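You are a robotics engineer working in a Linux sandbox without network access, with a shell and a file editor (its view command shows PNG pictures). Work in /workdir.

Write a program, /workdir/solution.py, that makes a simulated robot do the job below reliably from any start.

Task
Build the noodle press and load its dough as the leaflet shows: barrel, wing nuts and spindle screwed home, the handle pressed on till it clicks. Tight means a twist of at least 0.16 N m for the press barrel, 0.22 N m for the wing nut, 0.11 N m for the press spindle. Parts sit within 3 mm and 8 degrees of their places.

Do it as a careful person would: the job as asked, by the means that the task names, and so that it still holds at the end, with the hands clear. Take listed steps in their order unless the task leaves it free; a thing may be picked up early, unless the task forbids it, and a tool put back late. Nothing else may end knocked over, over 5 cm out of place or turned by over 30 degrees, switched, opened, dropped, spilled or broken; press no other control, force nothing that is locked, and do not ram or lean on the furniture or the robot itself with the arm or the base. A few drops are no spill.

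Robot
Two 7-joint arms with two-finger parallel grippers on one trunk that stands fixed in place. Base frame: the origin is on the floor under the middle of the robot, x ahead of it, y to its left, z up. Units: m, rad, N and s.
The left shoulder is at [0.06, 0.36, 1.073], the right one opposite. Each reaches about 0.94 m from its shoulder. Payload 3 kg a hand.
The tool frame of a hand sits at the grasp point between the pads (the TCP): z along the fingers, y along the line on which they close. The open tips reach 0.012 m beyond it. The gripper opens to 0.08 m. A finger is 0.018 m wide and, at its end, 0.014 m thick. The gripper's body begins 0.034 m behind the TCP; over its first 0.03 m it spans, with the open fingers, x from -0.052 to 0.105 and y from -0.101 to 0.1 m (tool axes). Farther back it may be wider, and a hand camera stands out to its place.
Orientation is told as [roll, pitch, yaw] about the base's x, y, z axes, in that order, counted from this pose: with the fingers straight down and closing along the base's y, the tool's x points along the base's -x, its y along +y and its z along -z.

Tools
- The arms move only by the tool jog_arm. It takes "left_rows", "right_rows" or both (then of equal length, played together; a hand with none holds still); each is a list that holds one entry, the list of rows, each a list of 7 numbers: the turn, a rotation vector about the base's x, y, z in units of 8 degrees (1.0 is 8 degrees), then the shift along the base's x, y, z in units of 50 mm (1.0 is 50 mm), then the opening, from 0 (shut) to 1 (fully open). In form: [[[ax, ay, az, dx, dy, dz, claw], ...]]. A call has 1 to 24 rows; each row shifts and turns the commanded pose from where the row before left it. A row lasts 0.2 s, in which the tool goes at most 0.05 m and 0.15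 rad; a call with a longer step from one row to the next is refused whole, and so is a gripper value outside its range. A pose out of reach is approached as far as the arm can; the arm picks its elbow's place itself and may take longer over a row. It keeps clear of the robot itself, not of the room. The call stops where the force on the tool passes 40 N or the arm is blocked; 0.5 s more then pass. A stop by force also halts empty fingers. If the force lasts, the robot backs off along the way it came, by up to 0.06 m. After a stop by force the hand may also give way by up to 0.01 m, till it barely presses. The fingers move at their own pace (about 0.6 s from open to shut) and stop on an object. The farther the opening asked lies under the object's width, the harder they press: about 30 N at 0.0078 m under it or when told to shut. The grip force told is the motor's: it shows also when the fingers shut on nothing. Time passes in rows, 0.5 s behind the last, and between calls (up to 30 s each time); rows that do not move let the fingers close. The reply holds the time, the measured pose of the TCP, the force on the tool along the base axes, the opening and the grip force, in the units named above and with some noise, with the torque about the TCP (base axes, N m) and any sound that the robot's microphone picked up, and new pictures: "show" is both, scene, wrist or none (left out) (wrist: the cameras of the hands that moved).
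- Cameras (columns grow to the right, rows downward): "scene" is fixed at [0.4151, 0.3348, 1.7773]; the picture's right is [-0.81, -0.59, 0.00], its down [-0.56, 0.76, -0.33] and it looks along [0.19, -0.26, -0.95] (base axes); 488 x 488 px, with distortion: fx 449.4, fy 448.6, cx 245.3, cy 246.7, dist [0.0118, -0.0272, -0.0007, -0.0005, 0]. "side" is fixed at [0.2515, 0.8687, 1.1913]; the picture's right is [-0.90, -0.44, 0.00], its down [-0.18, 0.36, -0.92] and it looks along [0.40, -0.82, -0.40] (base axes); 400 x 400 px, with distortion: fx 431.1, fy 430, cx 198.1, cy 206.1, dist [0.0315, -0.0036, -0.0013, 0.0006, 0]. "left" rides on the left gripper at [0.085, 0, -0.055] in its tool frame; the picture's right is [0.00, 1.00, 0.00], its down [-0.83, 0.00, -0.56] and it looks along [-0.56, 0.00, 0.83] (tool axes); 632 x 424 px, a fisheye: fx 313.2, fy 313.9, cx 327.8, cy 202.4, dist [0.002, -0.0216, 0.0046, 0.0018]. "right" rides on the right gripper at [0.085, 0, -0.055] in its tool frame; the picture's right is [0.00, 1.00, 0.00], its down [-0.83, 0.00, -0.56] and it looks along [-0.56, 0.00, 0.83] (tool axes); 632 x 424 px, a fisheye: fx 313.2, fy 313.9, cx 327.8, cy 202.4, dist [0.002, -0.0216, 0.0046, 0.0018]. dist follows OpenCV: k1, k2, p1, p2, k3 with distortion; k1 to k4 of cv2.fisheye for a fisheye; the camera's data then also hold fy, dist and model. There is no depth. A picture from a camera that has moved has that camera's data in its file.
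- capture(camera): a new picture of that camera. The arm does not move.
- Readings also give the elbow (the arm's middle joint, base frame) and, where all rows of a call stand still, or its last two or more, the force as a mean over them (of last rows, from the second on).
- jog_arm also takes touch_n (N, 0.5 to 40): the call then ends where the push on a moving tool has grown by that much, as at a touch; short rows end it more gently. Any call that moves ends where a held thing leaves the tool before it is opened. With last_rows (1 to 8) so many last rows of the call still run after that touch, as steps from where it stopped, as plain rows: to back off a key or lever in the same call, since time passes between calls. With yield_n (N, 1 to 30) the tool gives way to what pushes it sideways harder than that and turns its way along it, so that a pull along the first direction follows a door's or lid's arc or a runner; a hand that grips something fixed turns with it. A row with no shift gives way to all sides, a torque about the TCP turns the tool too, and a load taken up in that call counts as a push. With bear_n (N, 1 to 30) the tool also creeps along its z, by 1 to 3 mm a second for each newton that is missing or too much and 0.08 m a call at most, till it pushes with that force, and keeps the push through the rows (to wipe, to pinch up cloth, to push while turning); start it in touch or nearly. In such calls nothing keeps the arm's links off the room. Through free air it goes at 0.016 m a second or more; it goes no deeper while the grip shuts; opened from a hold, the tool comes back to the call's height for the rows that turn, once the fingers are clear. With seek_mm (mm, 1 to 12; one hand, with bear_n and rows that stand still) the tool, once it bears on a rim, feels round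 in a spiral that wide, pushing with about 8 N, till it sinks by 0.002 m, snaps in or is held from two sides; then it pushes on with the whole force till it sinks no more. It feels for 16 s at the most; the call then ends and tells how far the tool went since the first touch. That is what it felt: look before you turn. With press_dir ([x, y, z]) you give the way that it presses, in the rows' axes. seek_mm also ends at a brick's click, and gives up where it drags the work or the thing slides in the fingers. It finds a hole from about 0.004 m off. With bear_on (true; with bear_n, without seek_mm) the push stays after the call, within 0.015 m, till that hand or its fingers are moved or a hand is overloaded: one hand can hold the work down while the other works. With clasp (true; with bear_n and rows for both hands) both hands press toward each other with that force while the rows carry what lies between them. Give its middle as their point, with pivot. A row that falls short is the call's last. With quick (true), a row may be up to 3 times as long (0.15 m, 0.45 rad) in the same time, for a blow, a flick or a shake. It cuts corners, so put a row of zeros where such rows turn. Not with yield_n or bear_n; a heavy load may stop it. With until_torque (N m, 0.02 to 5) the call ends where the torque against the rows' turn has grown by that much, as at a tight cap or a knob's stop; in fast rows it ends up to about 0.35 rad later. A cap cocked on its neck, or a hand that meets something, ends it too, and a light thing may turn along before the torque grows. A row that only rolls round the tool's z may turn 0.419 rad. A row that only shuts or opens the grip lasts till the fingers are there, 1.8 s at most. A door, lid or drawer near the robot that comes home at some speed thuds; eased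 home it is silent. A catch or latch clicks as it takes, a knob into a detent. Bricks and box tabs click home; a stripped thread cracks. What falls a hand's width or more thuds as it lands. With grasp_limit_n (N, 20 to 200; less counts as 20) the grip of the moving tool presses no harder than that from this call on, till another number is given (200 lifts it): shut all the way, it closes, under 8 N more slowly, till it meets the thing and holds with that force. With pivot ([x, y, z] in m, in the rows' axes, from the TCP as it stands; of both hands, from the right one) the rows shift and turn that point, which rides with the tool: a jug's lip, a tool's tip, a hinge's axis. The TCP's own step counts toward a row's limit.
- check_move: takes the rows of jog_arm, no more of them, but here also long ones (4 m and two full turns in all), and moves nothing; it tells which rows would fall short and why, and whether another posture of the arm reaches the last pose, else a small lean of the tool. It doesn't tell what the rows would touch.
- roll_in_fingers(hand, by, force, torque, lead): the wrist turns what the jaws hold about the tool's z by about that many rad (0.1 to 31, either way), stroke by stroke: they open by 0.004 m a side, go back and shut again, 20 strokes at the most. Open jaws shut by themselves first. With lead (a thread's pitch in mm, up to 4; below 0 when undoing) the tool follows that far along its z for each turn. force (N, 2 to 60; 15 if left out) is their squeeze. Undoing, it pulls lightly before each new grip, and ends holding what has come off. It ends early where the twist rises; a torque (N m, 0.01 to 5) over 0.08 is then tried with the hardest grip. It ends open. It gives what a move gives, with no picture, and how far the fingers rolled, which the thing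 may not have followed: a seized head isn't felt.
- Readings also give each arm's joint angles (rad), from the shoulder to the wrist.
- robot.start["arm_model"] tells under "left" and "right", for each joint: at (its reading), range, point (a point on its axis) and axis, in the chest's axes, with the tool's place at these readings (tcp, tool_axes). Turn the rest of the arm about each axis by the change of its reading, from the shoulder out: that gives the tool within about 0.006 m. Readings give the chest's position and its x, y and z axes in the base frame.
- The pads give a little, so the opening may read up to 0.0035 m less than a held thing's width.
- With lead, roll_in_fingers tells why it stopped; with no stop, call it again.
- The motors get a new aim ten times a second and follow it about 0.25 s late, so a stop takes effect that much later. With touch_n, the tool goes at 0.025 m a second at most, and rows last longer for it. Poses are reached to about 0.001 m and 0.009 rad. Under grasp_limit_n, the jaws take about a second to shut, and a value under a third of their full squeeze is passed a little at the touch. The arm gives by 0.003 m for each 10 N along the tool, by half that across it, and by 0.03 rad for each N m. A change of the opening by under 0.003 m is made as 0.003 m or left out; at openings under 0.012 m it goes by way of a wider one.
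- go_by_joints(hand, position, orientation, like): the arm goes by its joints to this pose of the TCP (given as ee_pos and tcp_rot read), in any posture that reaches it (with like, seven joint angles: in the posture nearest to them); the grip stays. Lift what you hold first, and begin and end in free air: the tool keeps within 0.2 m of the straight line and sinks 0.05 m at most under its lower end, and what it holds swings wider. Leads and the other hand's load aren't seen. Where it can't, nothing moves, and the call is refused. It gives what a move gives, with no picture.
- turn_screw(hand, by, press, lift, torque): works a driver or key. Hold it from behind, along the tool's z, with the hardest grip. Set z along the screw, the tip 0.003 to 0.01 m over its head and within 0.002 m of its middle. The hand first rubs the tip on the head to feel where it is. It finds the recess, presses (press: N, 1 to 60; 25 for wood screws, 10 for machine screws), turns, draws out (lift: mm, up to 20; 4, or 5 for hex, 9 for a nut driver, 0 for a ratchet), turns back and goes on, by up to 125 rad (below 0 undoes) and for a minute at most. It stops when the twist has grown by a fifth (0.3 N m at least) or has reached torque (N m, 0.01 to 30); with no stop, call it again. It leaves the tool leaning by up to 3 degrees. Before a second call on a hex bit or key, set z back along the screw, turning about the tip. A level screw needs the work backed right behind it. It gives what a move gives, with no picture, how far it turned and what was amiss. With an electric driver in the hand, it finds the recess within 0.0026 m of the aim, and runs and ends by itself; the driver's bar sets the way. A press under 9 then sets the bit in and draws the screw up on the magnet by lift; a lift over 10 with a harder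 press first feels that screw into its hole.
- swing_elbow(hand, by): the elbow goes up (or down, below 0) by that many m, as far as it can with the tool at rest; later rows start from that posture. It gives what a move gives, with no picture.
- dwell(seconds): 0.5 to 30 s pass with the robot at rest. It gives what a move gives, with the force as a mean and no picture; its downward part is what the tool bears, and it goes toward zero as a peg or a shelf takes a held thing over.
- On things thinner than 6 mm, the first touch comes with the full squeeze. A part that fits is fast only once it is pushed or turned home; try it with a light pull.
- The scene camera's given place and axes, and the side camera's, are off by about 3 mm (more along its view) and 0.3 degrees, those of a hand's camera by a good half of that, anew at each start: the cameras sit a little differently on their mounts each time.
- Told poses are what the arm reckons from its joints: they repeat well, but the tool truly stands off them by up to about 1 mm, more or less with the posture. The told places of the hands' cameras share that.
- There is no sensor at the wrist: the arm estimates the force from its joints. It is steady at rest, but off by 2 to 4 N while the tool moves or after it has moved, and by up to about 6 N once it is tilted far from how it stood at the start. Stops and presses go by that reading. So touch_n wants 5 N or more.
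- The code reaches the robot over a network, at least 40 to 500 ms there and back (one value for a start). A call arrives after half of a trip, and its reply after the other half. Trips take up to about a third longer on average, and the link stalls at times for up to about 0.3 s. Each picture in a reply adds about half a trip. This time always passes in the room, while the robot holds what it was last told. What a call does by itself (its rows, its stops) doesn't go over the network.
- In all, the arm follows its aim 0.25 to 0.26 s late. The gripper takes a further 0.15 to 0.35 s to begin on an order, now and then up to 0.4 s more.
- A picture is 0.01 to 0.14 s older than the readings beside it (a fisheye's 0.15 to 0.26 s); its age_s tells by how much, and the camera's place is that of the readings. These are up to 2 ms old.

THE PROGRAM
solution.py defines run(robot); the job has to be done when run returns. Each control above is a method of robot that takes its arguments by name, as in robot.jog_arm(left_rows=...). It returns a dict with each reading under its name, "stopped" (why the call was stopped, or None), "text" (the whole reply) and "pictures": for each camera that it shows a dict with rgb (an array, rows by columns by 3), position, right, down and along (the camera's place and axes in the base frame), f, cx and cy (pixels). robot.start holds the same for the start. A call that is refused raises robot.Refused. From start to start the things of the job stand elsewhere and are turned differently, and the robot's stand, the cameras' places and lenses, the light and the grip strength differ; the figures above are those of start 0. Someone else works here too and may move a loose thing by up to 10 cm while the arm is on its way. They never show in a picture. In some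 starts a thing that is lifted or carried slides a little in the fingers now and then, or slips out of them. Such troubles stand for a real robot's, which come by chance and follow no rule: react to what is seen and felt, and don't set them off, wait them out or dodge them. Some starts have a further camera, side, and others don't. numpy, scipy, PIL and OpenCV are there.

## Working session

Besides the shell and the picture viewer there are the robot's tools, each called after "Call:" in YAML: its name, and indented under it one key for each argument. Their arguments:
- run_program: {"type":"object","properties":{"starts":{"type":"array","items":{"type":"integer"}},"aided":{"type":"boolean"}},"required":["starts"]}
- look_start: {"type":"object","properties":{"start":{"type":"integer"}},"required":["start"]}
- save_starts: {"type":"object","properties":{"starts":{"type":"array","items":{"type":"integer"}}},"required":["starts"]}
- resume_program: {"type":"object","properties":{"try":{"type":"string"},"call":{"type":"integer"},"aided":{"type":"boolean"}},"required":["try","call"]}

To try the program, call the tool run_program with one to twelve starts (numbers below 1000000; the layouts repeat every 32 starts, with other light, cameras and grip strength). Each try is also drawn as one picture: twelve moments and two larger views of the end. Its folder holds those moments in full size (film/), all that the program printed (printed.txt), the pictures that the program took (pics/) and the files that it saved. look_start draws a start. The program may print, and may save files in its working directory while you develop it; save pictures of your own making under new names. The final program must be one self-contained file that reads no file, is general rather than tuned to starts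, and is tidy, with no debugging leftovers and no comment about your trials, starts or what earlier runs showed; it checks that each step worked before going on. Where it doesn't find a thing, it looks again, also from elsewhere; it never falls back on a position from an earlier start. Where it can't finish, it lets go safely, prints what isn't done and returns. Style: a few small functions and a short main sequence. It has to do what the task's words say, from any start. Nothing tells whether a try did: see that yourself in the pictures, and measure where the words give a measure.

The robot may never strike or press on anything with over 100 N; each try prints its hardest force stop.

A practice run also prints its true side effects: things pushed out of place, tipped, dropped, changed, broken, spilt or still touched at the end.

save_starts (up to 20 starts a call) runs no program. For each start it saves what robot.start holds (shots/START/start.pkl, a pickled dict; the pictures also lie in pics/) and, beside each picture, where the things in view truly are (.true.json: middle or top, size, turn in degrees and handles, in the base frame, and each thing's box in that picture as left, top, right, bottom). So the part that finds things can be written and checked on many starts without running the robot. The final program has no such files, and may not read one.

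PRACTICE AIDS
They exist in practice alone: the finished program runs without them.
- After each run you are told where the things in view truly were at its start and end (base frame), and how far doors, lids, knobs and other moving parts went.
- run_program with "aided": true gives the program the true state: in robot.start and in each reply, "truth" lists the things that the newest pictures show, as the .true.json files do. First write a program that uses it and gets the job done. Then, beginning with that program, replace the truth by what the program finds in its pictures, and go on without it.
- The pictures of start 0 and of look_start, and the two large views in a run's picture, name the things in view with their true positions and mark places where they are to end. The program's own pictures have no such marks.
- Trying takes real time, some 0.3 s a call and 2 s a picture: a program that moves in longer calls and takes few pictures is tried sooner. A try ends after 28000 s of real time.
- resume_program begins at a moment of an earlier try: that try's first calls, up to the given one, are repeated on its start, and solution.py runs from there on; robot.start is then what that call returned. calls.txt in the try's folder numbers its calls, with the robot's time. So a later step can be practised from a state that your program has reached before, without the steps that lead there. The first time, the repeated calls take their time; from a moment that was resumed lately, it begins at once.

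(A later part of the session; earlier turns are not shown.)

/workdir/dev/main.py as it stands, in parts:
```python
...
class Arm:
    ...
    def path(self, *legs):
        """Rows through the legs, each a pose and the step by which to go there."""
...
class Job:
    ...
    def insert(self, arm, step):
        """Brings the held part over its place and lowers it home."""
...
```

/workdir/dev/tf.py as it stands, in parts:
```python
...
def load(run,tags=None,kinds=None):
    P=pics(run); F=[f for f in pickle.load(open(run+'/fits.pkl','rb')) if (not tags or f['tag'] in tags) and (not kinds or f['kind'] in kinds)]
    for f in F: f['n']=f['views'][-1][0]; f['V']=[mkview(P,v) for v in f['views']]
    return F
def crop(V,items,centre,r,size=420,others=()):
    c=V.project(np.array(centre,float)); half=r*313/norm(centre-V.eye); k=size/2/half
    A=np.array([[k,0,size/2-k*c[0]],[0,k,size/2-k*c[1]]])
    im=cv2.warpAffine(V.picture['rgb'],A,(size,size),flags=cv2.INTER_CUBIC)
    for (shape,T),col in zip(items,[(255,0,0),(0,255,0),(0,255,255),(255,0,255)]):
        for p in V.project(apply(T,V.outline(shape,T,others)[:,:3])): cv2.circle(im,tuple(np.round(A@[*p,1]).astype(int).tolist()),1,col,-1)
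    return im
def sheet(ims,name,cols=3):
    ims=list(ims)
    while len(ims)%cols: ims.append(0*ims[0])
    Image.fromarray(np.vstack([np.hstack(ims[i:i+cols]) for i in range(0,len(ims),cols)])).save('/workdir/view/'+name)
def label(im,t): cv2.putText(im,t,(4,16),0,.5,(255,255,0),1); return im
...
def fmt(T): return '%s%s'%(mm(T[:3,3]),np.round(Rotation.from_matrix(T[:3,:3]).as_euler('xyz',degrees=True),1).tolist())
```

```bash
cd /workdir; sed -n '/#66 /,/#88 /p' runs/038_start251/log.txt | cut -c1-230; echo; grep -n "forced" runs/038_start*/log.txt | cut -c1-100 | awk -F'forced' '{print $1,$2}' | sort -u -k1,1 -k5,6 | head -40; echo; sed -n '/do first wing/,/#321 800s r3963 !!/p' runs/038_start252/log.txt | cut -c1-200
```

```text
#66 139s r590     measure_hold bowl 0.53 d [-2.3,-0.2,0.8][-0.0,0.0,-0.0]
#66 139s r590     measure_hold bowl 0.55 d [0.2,0.1,-0.1][-0.0,0.3,0.0]
#66 139s r592     follow_stand stand 0.47 d [-0.5,-0.6,0.0][0.0,0.0,0.2]
#68 145s r619     lower True [-0.3,0.4,11.6][0.3,0.1,-134.8] F [0.6, -2.6, 2.5]
#70 149s r632     follow_stand stand 0.62 d [0.7,-0.2,0.0][0.0,0.0,-0.0]
#70 149s r633     inspect bowl 0.81 d [1.1,0.2,1.1][0.0,0.0,0.0]
#70 149s r633 do cradle over the posts
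#72 152s r641     locate cradle [458.7,429.8,748.5][-13.7,0.4,86.1] 0.78
#75 160s r667     locate cradle [458.4,429.2,749.1][-14.2,0.9,85.8] 0.60
#77 168s r694     close True w 0.0658 g 32.8 open 0.000 z 769.8
#80 175s r721     measure_hold cradle 0.50 d [1.5,0.3,4.1][0.0,0.0,3.3]
#80 175s r721     measure_hold cradle 0.60 d [-0.6,-0.1,0.5][-0.0,1.4,-0.3]
#80 175s r722     follow_stand stand 0.68 d [-0.5,-0.4,0.0][0.0,0.0,-0.1]
#82 178s r733     measure_hold cradle 0.59 d [-0.0,-0.4,0.1][-0.0,0.0,0.0]
#82 178s r733     measure_hold cradle 0.59 d [0.0,0.0,0.0][-0.0,-0.0,0.0]
#82 178s r734     follow_stand stand 0.64 d [-0.3,0.2,0.0][0.0,0.0,0.0]
#85 188s r766     lower left [663.1, 46.5, 831.0] F [0.8, -5.8, 0.8] Tz -0.11 w 0.006 g 32.6 stopped in row 12 (left hand): the held thing left the tool 
#86 190s r773     lower left [662.8, 46.5, 830.0] F [0.9, -3.2, 1.3] Tz 0.1 w 0.0057 g 33.0 stopped in row 3 (left hand): TOUCH 
#86 190s r773     lower False [-7.3,4.3,63.8][0.3,0.6,-0.3] F [0.9, -3.2, 1.3]
#87 191s r779     insert left [664.4, 48.9, 854.5] F [0.6, -0.5, 0.9] Tz -0.06 w 0.0 g 24.6 stopped in row 5 (left hand): the held thing left the tool 
#88 194s r785 !! do the cradle slipped

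runs/038_start235/log.txt:161:#296 655s r2553       90 0 2
runs/038_start235/log.txt:163:#299 661s r2573       90 0 2
runs/038_start235/log.txt:180:#340 791s r3545       30 0 4
runs/038_start235/log.txt:182:#343 796s r3562       30 0 4
runs/038_start241/log.txt:154:#268 556s r2311       90 0 2
runs/038_start241/log.txt:156:#271 561s r2324       90 0 2
runs/038_start241/log.txt:172:#312 694s r3373       30 0 4
runs/038_start241/log.txt:174:#315 699s r3389       30 0 4
runs/038_start244/log.txt:155:#268 549s r2249       30 20 8
runs/038_start244/log.txt:157:#271 555s r2265       30 20 8
runs/038_start244/log.txt:175:#317 691s r3244       90 30 4
runs/038_start244/log.txt:177:#320 698s r3268       90 30 4
runs/038_start249/log.txt:147:#240 563s r2193       75 0 4
runs/038_start249/log.txt:149:#242 567s r2203       75 0 4
runs/038_start249/log.txt:166:#287 722s r3293       80 20 8
runs/038_start249/log.txt:168:#290 729s r3314       80 20 8
runs/038_start252/log.txt:148:#245 563s r2343       90 30 4
runs/038_start252/log.txt:150:#248 571s r2369       90 30 4
runs/038_start252/log.txt:167:#293 722s r3422       30 20 8
runs/038_start252/log.txt:169:#296 729s r3445       30 20 8

#242 557s r2328 do first wing nut screwed on
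#245 563s r2343     locate nut [589.9,-280.1,744.0][0.0,0.0,89.7] 0.77
#245 563s r2343     forced 90 30 4
#248 571s r2369     locate nut [589.8,-280.3,744.0][0.0,0.0,89.6] 0.67
#248 571s r2369     forced 90 30 4
#250 578s r2390     close True w 0.0346 g 42.8 open 0.000 z 764.6
#253 586s r2425     measure_hold nut 0.55 d [1.6,0.1,-1.2][-0.0,0.0,-2.0]
#253 586s r2425     measure_hold nut 0.56 d [-0.0,0.0,0.1][0.0,-0.3,-0.1]
#253 586s r2425     follow_stand stand 0.68 d [-1.9,-0.2,0.0][0.0,0.0,-0.0]
#255 588s r2437     measure_hold nut 0.59 d [-0.5,-0.2,0.2][0.0,0.0,0.6]
#255 588s r2437     measure_hold nut 0.60 d [0.2,0.0,-0.1][-0.0,-0.6,0.2]
#255 588s r2438     follow_stand stand 0.63 d [0.2,-0.5,0.0][0.0,0.0,-0.0]
#257 592s r2464     lower right [666.2, -23.0, 936.1] F [0.5, 0.4, 0.1] Tz -0.05 w 0.0346 g 42.4 stopped in row 9 (right hand): TOUCH 
#257 592s r2464     lower True [-59.8,0.3,176.9][0.2,0.0,-117.7] F [0.5, 0.4, 0.1]
#288 714s r3371     screw right [666.6, -22.9, 924.9] F [0.6, 0.4, -1.3] Tz -0.03 w 0.015 g 42.9 stopped in row 11 (right hand): the torque grew by the amount asked 
#289 716s r3393     screw right [666.7, -22.8, 924.9] F [0.2, 1.6, -0.2] Tz 0.13 w 0.015 g 42.5 stopped in row 4 (right hand): the torque grew by the amount asked 
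#289 716s r3393     screw z 924.9 Tz 0.13
#291 719s r3411     follow_stand stand 0.62 d [1.7,-0.9,0.0][0.0,0.0,-0.1]
#291 719s r3411     inspect nut 0.59 d [0.3,-0.7,-1.2][0.0,0.0,9.5]
#291 719s r3411 do second wing nut screwed on
#293 722s r3422     locate nut [589.6,-115.1,744.0][0.0,0.0,89.6] 0.80
#293 722s r3422     forced 30 20 8
#296 729s r3445     locate nut [590.6,-115.1,744.0][0.0,0.0,90.0] 0.62
#296 729s r3445     forced 30 20 8
#298 735s r3465     close True w 0.0147 g 42.6 open 0.000 z 763.7
#301 744s r3508     measure_hold nut 0.51 d [3.2,0.1,-1.4][-0.0,0.0,-8.2]
#301 744s r3508     measure_hold nut 0.51 d [0.5,0.0,-0.4][-0.0,0.6,-0.2]
#301 744s r3508     follow_stand stand 0.81 d [-2.2,0.1,0.0][0.0,0.0,0.1]
#303 746s r3522     measure_hold nut 0.46 d [1.0,-0.2,-1.4][0.0,0.0,-0.1]
#303 746s r3523     measure_hold nut 0.49 d [-0.3,0.0,0.2][-0.0,1.7,-0.8]
#303 746s r3523     follow_stand stand 0.80 d [0.2,0.3,0.0][0.0,0.0,0.0]
#305 751s r3551     lower right [670.9, 96.3, 935.1] F [0.8, 0.2, 1.5] Tz 0.01 w 0.0147 g 43.2 stopped in row 8 (right hand): TOUCH 
#306 752s r3565     lower right [670.9, 96.3, 935.1] F [-1.6, -2.2, 2.0] Tz 0.02 w 0.0147 g 43.2 stopped in row 4 (right hand): TOUCH 
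#307 758s r3626     lower right [670.7, 96.6, 935.1] F [1.7, 2.1, 0.3] Tz -0.12 w 0.0147 g 43.1 row 4 (right hand): it sank and bears again, or is held from two sides 
#308 760s r3639     lower right [670.7, 96.6, 935.1] F [1.1, 1.8, 0.4] Tz -0.14 w 0.0147 g 42.9 stopped in row 4 (right hand): TOUCH 
#309 776s r3805     lower right [664.8, 101.5, 935.1] F [9.0, -7.3, 9.7] Tz -0.24 w 0.0147 g 43.7 None 
#310 778s r3823     lower right [666.1, 102.1, 934.6] F [3.8, 2.3, -0.2] Tz -0.23 w 0.0147 g 42.4 stopped in row 4 (right hand): TOUCH 
#310 778s r3823     lower False [64.5,4.0,179.0][0.8,-1.3,-132.3] F [3.8, 2.3, -0.2]
#312 780s r3849     measure_hold nut 0.44 d [-3.7,-0.4,4.4][0.0,0.0,3.2]
#312 780s r3850     measure_hold nut 0.45 d [0.9,0.2,-0.2][-0.0,-1.9,0.6]
#312 780s r3850     follow_stand stand 0.47 d [-6.9,5.8,0.0][0.0,0.0,2.8]
#314 784s r3863     measure_hold nut 0.45 d [-0.0,0.0,-0.2][0.0,-0.0,-0.1]
#314 784s r3863     measure_hold nut 0.48 d [0.3,0.2,0.3][-0.0,-1.9,0.5]
#314 784s r3864     follow_stand stand 0.46 d [-1.2,-3.5,0.0][0.0,0.0,-0.1]
#316 790s r3892     lower right [667.4, 88.4, 938.3] F [0.9, 0.8, -0.3] Tz -0.09 w 0.0147 g 43.0 stopped in row 9 (right hand): TOUCH 
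#316 790s r3892     lower True [60.1,-0.8,177.4][0.0,-0.1,-139.1] F [0.9, 0.8, -0.3]
#321 800s r3963     rise right [667.2, 88.6, 995.1] F [0.0, 0.9, -0.6] Tz -0.1 w 0.0301 g 0.0 None thud
#321 800s r3963 !! screw the nut was lost while turning it
```

```bash
cd /workdir; grep -h "left the tool" runs/0*/log.txt 2>/dev/null | wc -l; grep "left the tool" runs/0*/log.txt | cut -c1-190
```

```text
42
runs/025_start0/log.txt:#464 755s     close right [599.2, -191.8, 765.4] F [-1.0, 1.3, 0.7] Tz -0.05 w 0.0401 g 0.9 stopped in row 2 (right hand): the held thing left the tool 
runs/025_start1/log.txt:#313 559s     screw left [661.1, 53.1, 870.4] F [0.3, -0.7, -1.3] Tz 0.14 w 0.0 g 22.5 stopped in row 9 (left hand): the held thing left the tool 
runs/025_start1/log.txt:#331 590s     grip right [500.6, -192.0, 765.2] F [1.1, 0.5, 0.9] Tz 0.0 w 0.0391 g 1.4 stopped in row 1 (right hand): the held thing left the tool 
runs/025_start1/log.txt:#358 637s     grip right [501.1, -117.2, 765.5] F [0.8, -0.7, -0.5] Tz 0.13 w 0.0396 g 2.5 stopped in row 1 (right hand): the held thing left the tool 
runs/026_start0/log.txt:#160 337s r1306     grip right [598.7, -117.0, 764.7] F [-1.7, 1.8, -0.1] Tz 0.07 w 0.0357 g 18.0 stopped in row 6 (right hand): the held thing left the tool 
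runs/026_start1/log.txt:#146 335s r1313     grip right [500.7, -192.4, 764.4] F [-0.1, -0.4, 0.9] Tz -0.01 w 0.0382 g 2.0 stopped in row 2 (right hand): the held thing left the tool 
runs/026_start1/log.txt:#161 365s r1403     grip right [501.3, -117.3, 764.8] F [0.5, -0.1, 0.4] Tz -0.05 w 0.0326 g 10.8 stopped in row 4 (right hand): the held thing left the tool 
runs/026_start2/log.txt:#103 246s r829     rise left [695.5, 136.1, 841.6] F [0.0, -1.3, 0.0] Tz 0.06 w 0.0351 g 0.0 stopped in row 7 (left hand): the held thing left the tool 
runs/026_start2/log.txt:#205 477s r1660     grip right [650.3, -292.2, 765.0] F [-1.5, 0.1, 1.7] Tz 0.33 w 0.0384 g 1.6 stopped in row 2 (right hand): the held thing left the tool 
runs/026_start5/log.txt:#125 259s r1069     grip right [399.2, -193.0, 764.9] F [0.6, -0.4, 0.4] Tz 0.13 w 0.039 g 1.5 stopped in row 6 (right hand): the held thing left the tool 
runs/029_start34/log.txt:#171 447s r1425     grip right [650.9, -291.9, 764.5] F [0.7, -0.9, 0.8] Tz 0.15 w 0.0359 g 22.6 stopped in row 5 (right hand): the held thing left the tool 
runs/029_start53/log.txt:#151 309s r1071     grip right [399.9, -116.0, 765.3] F [1.6, 0.5, 1.5] Tz 0.05 w 0.0368 g 3.4 stopped in row 4 (right hand): the held thing left the tool 
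runs/029_start53/log.txt:#189 390s r1291     grip right [400.0, -116.1, 765.8] F [0.8, 0.8, -0.3] Tz -0.11 w 0.0388 g 1.5 stopped in row 4 (right hand): the held thing left the tool 
runs/029_start58/log.txt:#174 354s r1182     grip right [499.8, -117.0, 765.4] F [0.7, -1.2, 0.7] Tz -0.09 w 0.0389 g 1.3 stopped in row 6 (right hand): the held thing left the tool 
runs/033_start149/log.txt:#80 201s r923     rise left [407.6, 268.4, 853.4] F [0.1, 0.7, 0.4] Tz -0.04 w 0.0403 g 0.4 stopped in row 8 (left hand): the held thing left the tool 
runs/033_start34/log.txt:#99 252s r927     rise left [694.7, 133.5, 872.8] F [-0.5, -1.5, -0.4] Tz 0.04 w 0.0 g 26.6 stopped in row 9 (left hand): the held thing left the tool 
runs/034_start119/log.txt:#143 310s r1253     grip right [401.4, -116.0, 765.4] F [1.5, -1.1, 2.1] Tz 0.23 w 0.0328 g 10.2 stopped in row 6 (right hand): the held thing left the tool 
runs/034_start119/log.txt:#160 339s r1343     grip right [401.3, -191.6, 765.0] F [-0.2, 0.6, 1.1] Tz 0.11 w 0.0355 g 17.1 stopped in row 6 (right hand): the held thing left the tool 
runs/034_start120/log.txt:#169 356s r1295     grip right [600.7, -116.0, 765.0] F [-0.7, 0.1, 2.5] Tz 0.16 w 0.0386 g 0.0 stopped in row 4 (right hand): the held thing left the tool 
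runs/034_start147/log.txt:#149 326s r1240     grip right [500.5, -191.8, 765.1] F [0.4, 0.3, -1.0] Tz 0.0 w 0.0324 g 10.2 stopped in row 6 (right hand): the held thing left the tool 
runs/034_start157/log.txt:#158 357s r1396     grip right [498.8, -115.3, 764.9] F [0.7, -0.4, 1.6] Tz 0.05 w 0.0326 g 10.7 stopped in row 4 (right hand): the held thing left the tool 
runs/034_start157/log.txt:#333 800s r3656     rise right [614.6, -202.5, 871.0] F [-1.0, -1.3, 0.8] Tz -0.03 w 0.0 g 24.8 stopped in row 6 (right hand): the held thing left the tool 
runs/035_start119/log.txt:#125 260s r1075     grip right [401.7, -116.6, 765.2] F [0.0, 0.5, 0.0] Tz 0.19 w 0.0328 g 9.4 stopped in row 6 (right hand): the held thing left the tool 
runs/035_start119/log.txt:#207 408s r1642     rise left [626.3, 374.9, 853.1] F [0.6, -2.3, -1.3] Tz -0.11 w 0.0 g 23.0 stopped in row 7 (left hand): the held thing left the tool 
runs/035_start2/log.txt:#116 268s r964     rise left [695.0, 136.1, 893.2] F [0.9, 0.4, 1.8] Tz 0.21 w 0.0 g 20.3 stopped in row 10 (left hand): the held thing left the tool thud
runs/035_start2/log.txt:#211 490s r1802     grip right [651.4, -216.8, 764.9] F [0.7, -0.3, 2.6] Tz 0.2 w 0.0382 g 2.0 stopped in row 2 (right hand): the held thing left the tool 
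runs/035_start21/log.txt:#127 281s r1122     grip right [400.7, -191.2, 764.6] F [1.0, -1.7, 1.1] Tz -0.08 w 0.0319 g 10.4 stopped in row 6 (right hand): the held thing left the tool 
runs/035_start21/log.txt:#130 285s r1141     grip right [400.7, -191.1, 764.8] F [1.0, -1.7, 1.6] Tz -0.08 w 0.0353 g 2.1 stopped in row 3 (right hand): the held thing left the tool 
runs/035_start21/log.txt:#146 314s r1236     grip right [400.8, -116.7, 764.8] F [0.1, -0.5, 2.0] Tz 0.02 w 0.0386 g 1.9 stopped in row 3 (right hand): the held thing left the tool 
runs/035_start30/log.txt:#162 338s r1281     grip right [615.4, -206.5, 764.9] F [-1.2, -0.6, 0.8] Tz 0.0 w 0.0382 g 1.8 stopped in row 4 (right hand): the held thing left the tool 
runs/038_start235/log.txt:#205 483s r1880     grip right [596.6, -188.9, 765.0] F [-0.8, 0.9, -0.3] Tz 0.1 w 0.0334 g 11.5 stopped in row 6 (right hand): the held thing left the tool 
runs/038_start240/log.txt:#128 311s r1165     descend left [664.9, 68.0, 856.6] F [-0.6, -1.3, 0.0] Tz 0.03 w 0.018 g 0.1 stopped in row 8 (left hand): the held thing left the tool 
runs/038_start241/log.txt:#192 410s r1685     grip right [594.8, -117.2, 764.9] F [0.6, -0.3, -0.5] Tz 0.05 w 0.0384 g 1.8 stopped in row 4 (right hand): the held thing left the tool 
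runs/038_start244/log.txt:#175 377s r1526     grip right [551.4, -190.7, 765.1] F [-0.1, 0.5, 2.0] Tz 0.19 w 0.0341 g 3.4 stopped in row 2 (right hand): the held thing left the tool 
runs/038_start244/log.txt:#191 404s r1628     grip right [550.6, -116.5, 765.3] F [-1.1, 0.9, 0.3] Tz 0.14 w 0.0378 g 3.1 stopped in row 3 (right hand): the held thing left the tool 
runs/038_start246/log.txt:#76 165s r761     descend left [668.6, 61.2, 851.5] F [-1.4, 0.3, 1.1] Tz -0.13 w 0.0407 g 0.0 stopped in row 9 (left hand): the held thing left the tool 
runs/038_start249/log.txt:#145 360s r1414     grip right [599.3, -192.2, 765.2] F [-1.3, -0.1, -2.1] Tz 0.06 w 0.0329 g 10.0 stopped in row 3 (right hand): the held thing left the tool 
runs/038_start249/log.txt:#148 365s r1439     grip right [599.2, -192.2, 765.2] F [-1.3, -0.2, -2.2] Tz 0.06 w 0.0343 g 3.6 stopped in row 3 (right hand): the held thing left the tool 
runs/038_start249/log.txt:#164 397s r1548     grip right [599.2, -117.9, 765.0] F [-0.5, -0.9, 0.2] Tz -0.02 w 0.0374 g 3.2 stopped in row 2 (right hand): the held thing left the tool 
runs/038_start251/log.txt:#85 188s r766     lower left [663.1, 46.5, 831.0] F [0.8, -5.8, 0.8] Tz -0.11 w 0.006 g 32.6 stopped in row 12 (left hand): the held thing left the tool 
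runs/038_start251/log.txt:#87 191s r779     insert left [664.4, 48.9, 854.5] F [0.6, -0.5, 0.9] Tz -0.06 w 0.0 g 24.6 stopped in row 5 (left hand): the held thing left the tool 
runs/038_start252/log.txt:#168 400s r1686     grip right [501.1, -115.9, 764.7] F [0.7, 1.7, 0.5] Tz 0.17 w 0.0381 g 2.0 stopped in row 4 (right hand): the held thing left the tool 
```

```bash
cd /workdir; python3 - <<'E'
import pickle,numpy as np
C=pickle.load(open('runs/038_start251/calls.pkl','rb'))
for n,f,ch,k,r in C:
    if 76<=n<=90:
        if f=='capture': print(n,'capture'); continue
        print(n,f,ch,{a:(b if 'rows' not in a else len(b[0])) for a,b in k.items()},r['time'],r['left_ee_pos'],np.round(np.degrees(r['left_tcp_rot']),1),r['left_force'],r['left_wrist_torque'],r['left_gripper_width'],r['left_grip_force'],r['stopped'])
        if n in(84,85,86): print(np.round(np.array(k['left_rows'][0])[:,3:6]*50,2).tolist())
E
ls runs/038_start251 runs/038_start251/film; ls runs/038_start251/pics | sed -n 1,80p | grep png | tr '\n' ' '; grep -n "stand \[\|calibrate\|carry" runs/038_start251/log.txt | cut -c1-200
```

```text
76 jog_arm ['pick'] {'left_rows': 11, 'touch_n': 6} 166.6 [0.4527, 0.4296, 0.7698] [  9.6 -10.7 -50.1] [0.0, -1.5, 1.5] [0.04, 0.15, 0.22] 0.0798 0.0 None
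77 jog_arm ['grip'] {'left_rows': 2} 168.5 [0.453, 0.43, 0.7698] [  9.6 -10.6 -50.1] [-0.5, -2.0, 1.2] [-0.08, 0.18, 0.18] 0.0658 32.8 None
78 jog_arm ['rise'] {'left_rows': 13} 171.8 [0.4534, 0.4305, 0.9989] [  9.6 -10.7 -50.1] [0.4, -0.8, -1.4] [-0.18, 0.15, 0.03] 0.0653 32.3 None
79 go_by_joints ['travel'] {'hand': 'left', 'position': [0.6656548775350504, 0.05497980416810129, 0.9987], 'orientation': [0.0012871162986245466, -0.00023209008499103234, -0.7456564872521853], 'like': [0.4668979248396228, 0.4595289131607892, 0.0, 1.617274221390404, 0.0, 1.0647895190385996, -0.27875856241256247]} 174.7 [0.6651, 0.0547, 0.9989] [  0.   -0.2 -42.6] [0.0, 1.4, -0.5] [-0.36, 0.06, -0.05] 0.0653 32.4 None
80 capture
81 jog_arm ['descend'] {'left_rows': 5} 177.8 [0.6668, 0.0537, 0.966] [  0.2  -1.5 -39.9] [0.7, 1.3, 2.3] [-0.38, 0.35, 0.08] 0.0653 32.1 None
82 capture
83 jog_arm ['insert'] {'left_rows': 3} 179.5 [0.6667, 0.0536, 0.9547] [  0.2  -1.5 -39.9] [1.3, 0.5, 1.4] [-0.4, 0.21, 0.05] 0.0653 32.2 None
84 jog_arm ['lower'] {'left_rows': 24, 'touch_n': 6} 185.0 [0.6672, 0.0539, 0.877] [  0.2  -1.5 -39.9] [-0.8, -2.1, 1.2] [0.01, 0.15, 0.01] 0.0653 32.0 None
[[0.0, 0.0, -1.85], [0.0, 0.0, -1.85], [0.0, 0.0, -1.85], [0.0, 0.0, -1.85], [0.0, 0.0, -1.85], [0.0, 0.0, -1.85], [0.0, 0.0, -1.85], [0.0, 0.0, -1.85], [0.0, 0.0, -1.85], [0.0, 0.0, -1.85], [0.0, 0.0, -1.85], [0.0, 0.0, -1.85], [0.0, 0.0, -1.85], [0.0, 0.0, -4.93], [0.0, 0.0, -4.93], [0.0, 0.0, -4.93], [0.0, 0.0, -4.93], [0.0, 0.0, -4.93], [0.0, 0.0, -4.93], [0.0, 0.0, -4.93], [0.0, 0.0, -4.93], [0.0, 0.0, -4.93], [0.0, 0.0, -4.93], [0.0, 0.0, -4.93]]
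85 jog_arm ['lower'] {'left_rows': 15, 'touch_n': 6} 188.4 [0.6631, 0.0465, 0.831] [ -0.3  -1.7 -40. ] [0.8, -5.8, 0.8] [-0.26, 0.5, -0.11] 0.006 32.6 stopped in row 12 (left hand): the held thing left the tool; the commanded pose is now the measured one
[[0.0, 0.0, -4.93], [0.0, 0.0, -4.93], [0.0, 0.0, -4.93], [0.0, 0.0, -4.93], [0.0, 0.0, -4.93], [0.0, 0.0, -4.93], [0.0, 0.0, -4.93], [0.0, 0.0, -4.93], [0.0, 0.0, -4.93], [0.0, 0.0, -1.6], [0.0, 0.0, -1.6], [0.0, 0.0, -1.6], [0.0, 0.0, -1.6], [0.0, 0.0, -1.6], [0.0, 0.0, 1.9]]
86 jog_arm ['lower'] {'left_rows': 5, 'touch_n': 6} 189.7 [0.6628, 0.0465, 0.83] [ -0.5  -1.6 -40.1] [0.9, -3.2, 1.3] [-0.15, 0.53, 0.1] 0.0057 33.0 stopped in row 3 (left hand): the force on the tool changed by as much as was asked; the commanded pose now lies on the row's line, as far along as the tool got
[[0.0, 0.0, -1.71], [0.0, 0.0, -1.71], [0.0, 0.0, -1.71], [0.0, 0.0, -1.71], [0.0, 0.0, 1.9]]
87 jog_arm ['insert'] {'left_rows': 24} 191.1 [0.6644, 0.0489, 0.8545] [ -0.1  -1.6 -40. ] [0.6, -0.5, 0.9] [-0.1, 0.26, -0.06] 0.0 24.6 stopped in row 5 (left hand): the held thing left the tool; the commanded pose is now the measured one
88 jog_arm ['rise'] {'left_rows': 9} 194.3 [0.6645, 0.0489, 0.9992] [ -0.1  -1.5 -40. ] [1.5, 0.2, 1.6] [-0.19, 0.4, -0.02] 0.0796 0.0 None
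89 jog_arm ['grip'] {'right_rows': 1} 195.6 [0.6646, 0.0489, 0.999] [ -0.1  -1.5 -40. ] [1.5, 0.4, 1.8] [-0.19, 0.4, -0.02] 0.0796 0.0 None
90 go_by_joints ['travel'] {'hand': 'left', 'position': [0.79, 0.3, 1.06], 'orientation': [0.0, 0.0, 0.0], 'like': [0.08200744552618561, 0.6254813157122598, 0.0, 1.1922371091125348, 0.0, 1.3238742287649987, 0.08200744552618577]} 197.2 [0.7899, 0.301, 1.059] [-0.3  0.2  0.1] [-0.6, -2.2, 1.8] [0.04, 0.04, 0.14] 0.0796 0.1 None
runs/038_start251:
calls.pkl
calls.txt
film
film.png
fits.pkl
log.txt
pics
printed.txt
solution.py

runs/038_start251/film:
00_0s.png
01_18s.png
02_63s.png
03_89s.png
04_106s.png
05_129s.png
06_157s.png
07_188s.png
08_247s.png
09_337s.png
10_462s.png
11_555s.png
000_left.png 000_right.png 000_scene.png 000_side.png 002_left.png 004_left.png 007_left.png 009_left.png 012_right.png 014_right.png 016_right.png 019_right.png 023_left.png 027_right.png 050_right.png 052_right.png 055_right.png 057_right.png 061_left.png 064_left.png 066_left.png 068_left.png 071_left.png 074_left.png 080_left.png 083_left.png 088_left.png 090_left.png 094_left.png 100_left.png 103_left.png 113_left.png 116_left.png 118_left.png 120_left.png 122_right.png 124_right.png 127_right.png 129_right.png 132_left.png 2:#16 18s r217 carry_stand [665.8,51.6,740.0][0.0,0.0,91.8]
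3:#22 58s r304     carry_stand stand 0.56 d [-3.5,-0.6,0.0][0.0,0.0,0.2]
4:#45 102s r455     calibrate right mount [1.6, 0.6, 1.9, 3.5, 1.3, -0.1] stand [666.3,53.9,740.0][0.0,0.0,92.0]
5:#54 117s r500     calibrate left mount [-0.7, -1.1, -0.1, 0.9, -2.1, -1.5] stand [666.1,54.4,740.0][0.0,0.0,92.3]
```

```bash
cd /workdir; cat dev/tf.py; cat dev/slides.py; python3 dev/slides.py runs/03[3458]_start* 2>/dev/null | head -60
```

```text
"""Reloads the fits of a run: load(run) -> list of dicts with View objects."""
import sys,pickle,glob,json
sys.path.insert(0,'/workdir/dev')
from main import *
import main as M
from PIL import Image
def pics(run):
    out={}
    for f in glob.glob(run+'/pics/*.json'):
        if 'true' in f: continue
        d=json.load(open(f)); out[tuple(np.round(d['position'],4))+tuple(np.round(d['along'],4))]=f[:-5]+'.png'
    return out
def mkview(P,v):
    n,pic,hand,T=v; pic=dict(pic)
    f=P[tuple(np.round(pic['position'],4))+tuple(np.round(pic['along'],4))]
    pic['rgb']=np.array(Image.open(f).convert('RGB')); V=View(pic,hand,np.zeros(6)); V.pose=T; V.eye=T[:3,3]; V.file=f
    return V
def load(run,tags=None,kinds=None):
    P=pics(run); F=[f for f in pickle.load(open(run+'/fits.pkl','rb')) if (not tags or f['tag'] in tags) and (not kinds or f['kind'] in kinds)]
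    for f in F: f['n']=f['views'][-1][0]; f['V']=[mkview(P,v) for v in f['views']]
    return F
def crop(V,items,centre,r,size=420,others=()):
    c=V.project(np.array(centre,float)); half=r*313/norm(centre-V.eye); k=size/2/half
    A=np.array([[k,0,size/2-k*c[0]],[0,k,size/2-k*c[1]]])
    im=cv2.warpAffine(V.picture['rgb'],A,(size,size),flags=cv2.INTER_CUBIC)
    for (shape,T),col in zip(items,[(255,0,0),(0,255,0),(0,255,255),(255,0,255)]):
        for p in V.project(apply(T,V.outline(shape,T,others)[:,:3])): cv2.circle(im,tuple(np.round(A@[*p,1]).astype(int).tolist()),1,col,-1)
    return im
def sheet(ims,name,cols=3):
    ims=list(ims)
    while len(ims)%cols: ims.append(0*ims[0])
    Image.fromarray(np.vstack([np.hstack(ims[i:i+cols]) for i in range(0,len(ims),cols)])).save('/workdir/view/'+name)
def label(im,t): cv2.putText(im,t,(4,16),0,.5,(255,255,0),1); return im
def mm(v): return np.round(np.asarray(v)*1000,1).tolist()
def fmt(T): return '%s%s'%(mm(T[:3,3]),np.round(Rotation.from_matrix(T[:3,:3]).as_euler('xyz',degrees=True),1).tolist())
import sys,pickle; sys.path.insert(0,'/workdir/dev')
from tf import *
for run in sys.argv[1:]:
    F=[f for f in pickle.load(open(run+'/fits.pkl','rb')) if f['tag']=='measure_hold']; seen=set(); out=[]
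    for f in F:
        n=f['views'][0][0]
        if n in seen: continue
        seen.add(n); A=f['about']; d=(inv(A)@f['T']@inv(f['T0'])@A)[:3,3]; p=apply(inv(A),f['T'][:3,3])-apply(inv(A),f['T0'][:3,3])
        if norm(p)>.002 or f['score']<.35: out.append('%s#%d%s%.2f'%(f['kind'][:4],n,mm(p),f['score']))
    print(run[5:],' '.join(out).replace(', ',','))
033_start105 bowl#66[-2.1,0.6,1.1]0.62
033_start126 
033_start149 bowl#43[0.7,-2.1,0.1]0.62 disc#108[-2.1,-0.4,2.5]0.86 brid#174[-0.3,1.6,1.3]0.47
033_start34 
034_start119 barr#101[-1.4,-0.5,2.0]0.48
034_start120 pist#188[-1.9,-0.4,1.1]0.64 hand#384[2.4,-0.5,-1.6]0.59
034_start147 pist#185[-2.1,-0.2,1.3]0.69 hand#385[2.3,0.1,-2.4]0.65
034_start157 bowl#44[-0.1,-2.2,-0.4]0.56 crad#74[1.9,0.2,-2.5]0.20 pist#178[-1.7,0.7,0.9]0.57 pist#180[1.1,0.0,-2.8]0.52 hand#397[2.0,0.6,-1.1]0.69
035_start119 crad#60[-0.6,0.2,2.6]0.57 disc#76[-2.8,0.6,2.7]0.91 pist#160[-1.9,-1.0,1.2]0.63 brid#235[-0.7,0.0,4.3]0.68 spin#344[-2.0,0.6,0.3]0.50 spin#346[1.9,-0.3,-1.2]0.48 hand#380[3.1,-1.0,-2.0]0.63
035_start2 disc#145[-1.5,0.5,1.8]0.81 barr#160[-0.5,1.1,1.9]0.46 barr#162[0.5,-1.0,-1.8]0.47 hand#450[2.4,0.3,-1.4]0.66
035_start21 bowl#47[-2.1,1.5,3.8]0.62 pist#165[-2.2,-0.4,0.8]0.50 hand#363[2.5,-0.9,-1.0]0.60
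035_start30 bowl#64[-0.7,-1.6,-3.2]0.66 bowl#66[-2.5,-0.1,3.9]0.55 pist#181[-2.3,-0.2,1.4]0.65 spac#196[2.5,0.3,-3.0]0.81 brid#230[-1.8,0.0,2.0]0.66
038_start235 brid#287[-2.7,-1.1,2.6]0.58
038_start240 
038_start241 
038_start244 
038_start246 
038_start249 
038_start251 bowl#66[-2.3,-0.2,0.8]0.53 crad#80[1.5,0.3,4.1]0.50
038_start252 bowl#46[-1.5,-1.0,0.9]0.58 disc#78[1.9,0.8,-0.9]0.71 nut#253[1.6,0.5,-1.2]0.55 nut#301[3.2,1.2,-1.4]0.51 nut#312[-3.7,-0.6,4.4]0.44
```

```bash
cd /workdir; cat > /tmp/t252.py <<'E'
import sys; sys.path.insert(0,'/workdir/dev')
from tf import *
F=load('runs/038_start252',tags=['measure_hold'],kinds=['nut'])
ims=[];seen=set()
for f in F:
    if f['n'] in seen: continue
    seen.add(f['n']); V=f['V'][0]; A=f['about']
    print(f['n'],fmt(inv(A)@f['T0']),fmt(inv(A)@f['T']),round(f['score'],2))
    ims.append(label(crop(V,[(f['shape'],f['T0']),(f['shape'],f['T'])],f['T'][:3,3]+[0,0,.008],.028),'#%d'%f['n']))
sheet(ims,'n252.png')
E
python3 /tmp/t252.py
```

```text
253 [-10.6, -0.0, 17.7][-149.9, 0.1, -89.8] [-9.0, 0.4, 16.5][-149.9, 0.1, -91.8] 0.55
255 [-9.0, 0.4, 16.5][-149.9, 0.1, -91.8] [-9.4, 0.1, 16.7][-149.9, 0.1, -91.2] 0.59
301 [-7.3, -0.0, 18.3][170.0, -17.1, 31.5] [-4.0, 1.2, 17.0][170.0, -17.1, 23.3] 0.51
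303 [-4.0, 1.2, 17.0][170.0, -17.1, 23.3] [-3.0, 0.9, 15.5][170.0, -17.1, 23.2] 0.46
312 [-3.0, 0.9, 15.5][170.0, -17.1, 23.2] [-6.7, 0.3, 19.9][170.0, -17.1, 26.3] 0.44
314 [-6.7, 0.3, 19.9][170.0, -17.1, 26.3] [-6.8, 0.4, 19.7][170.0, -17.1, 26.3] 0.45
```

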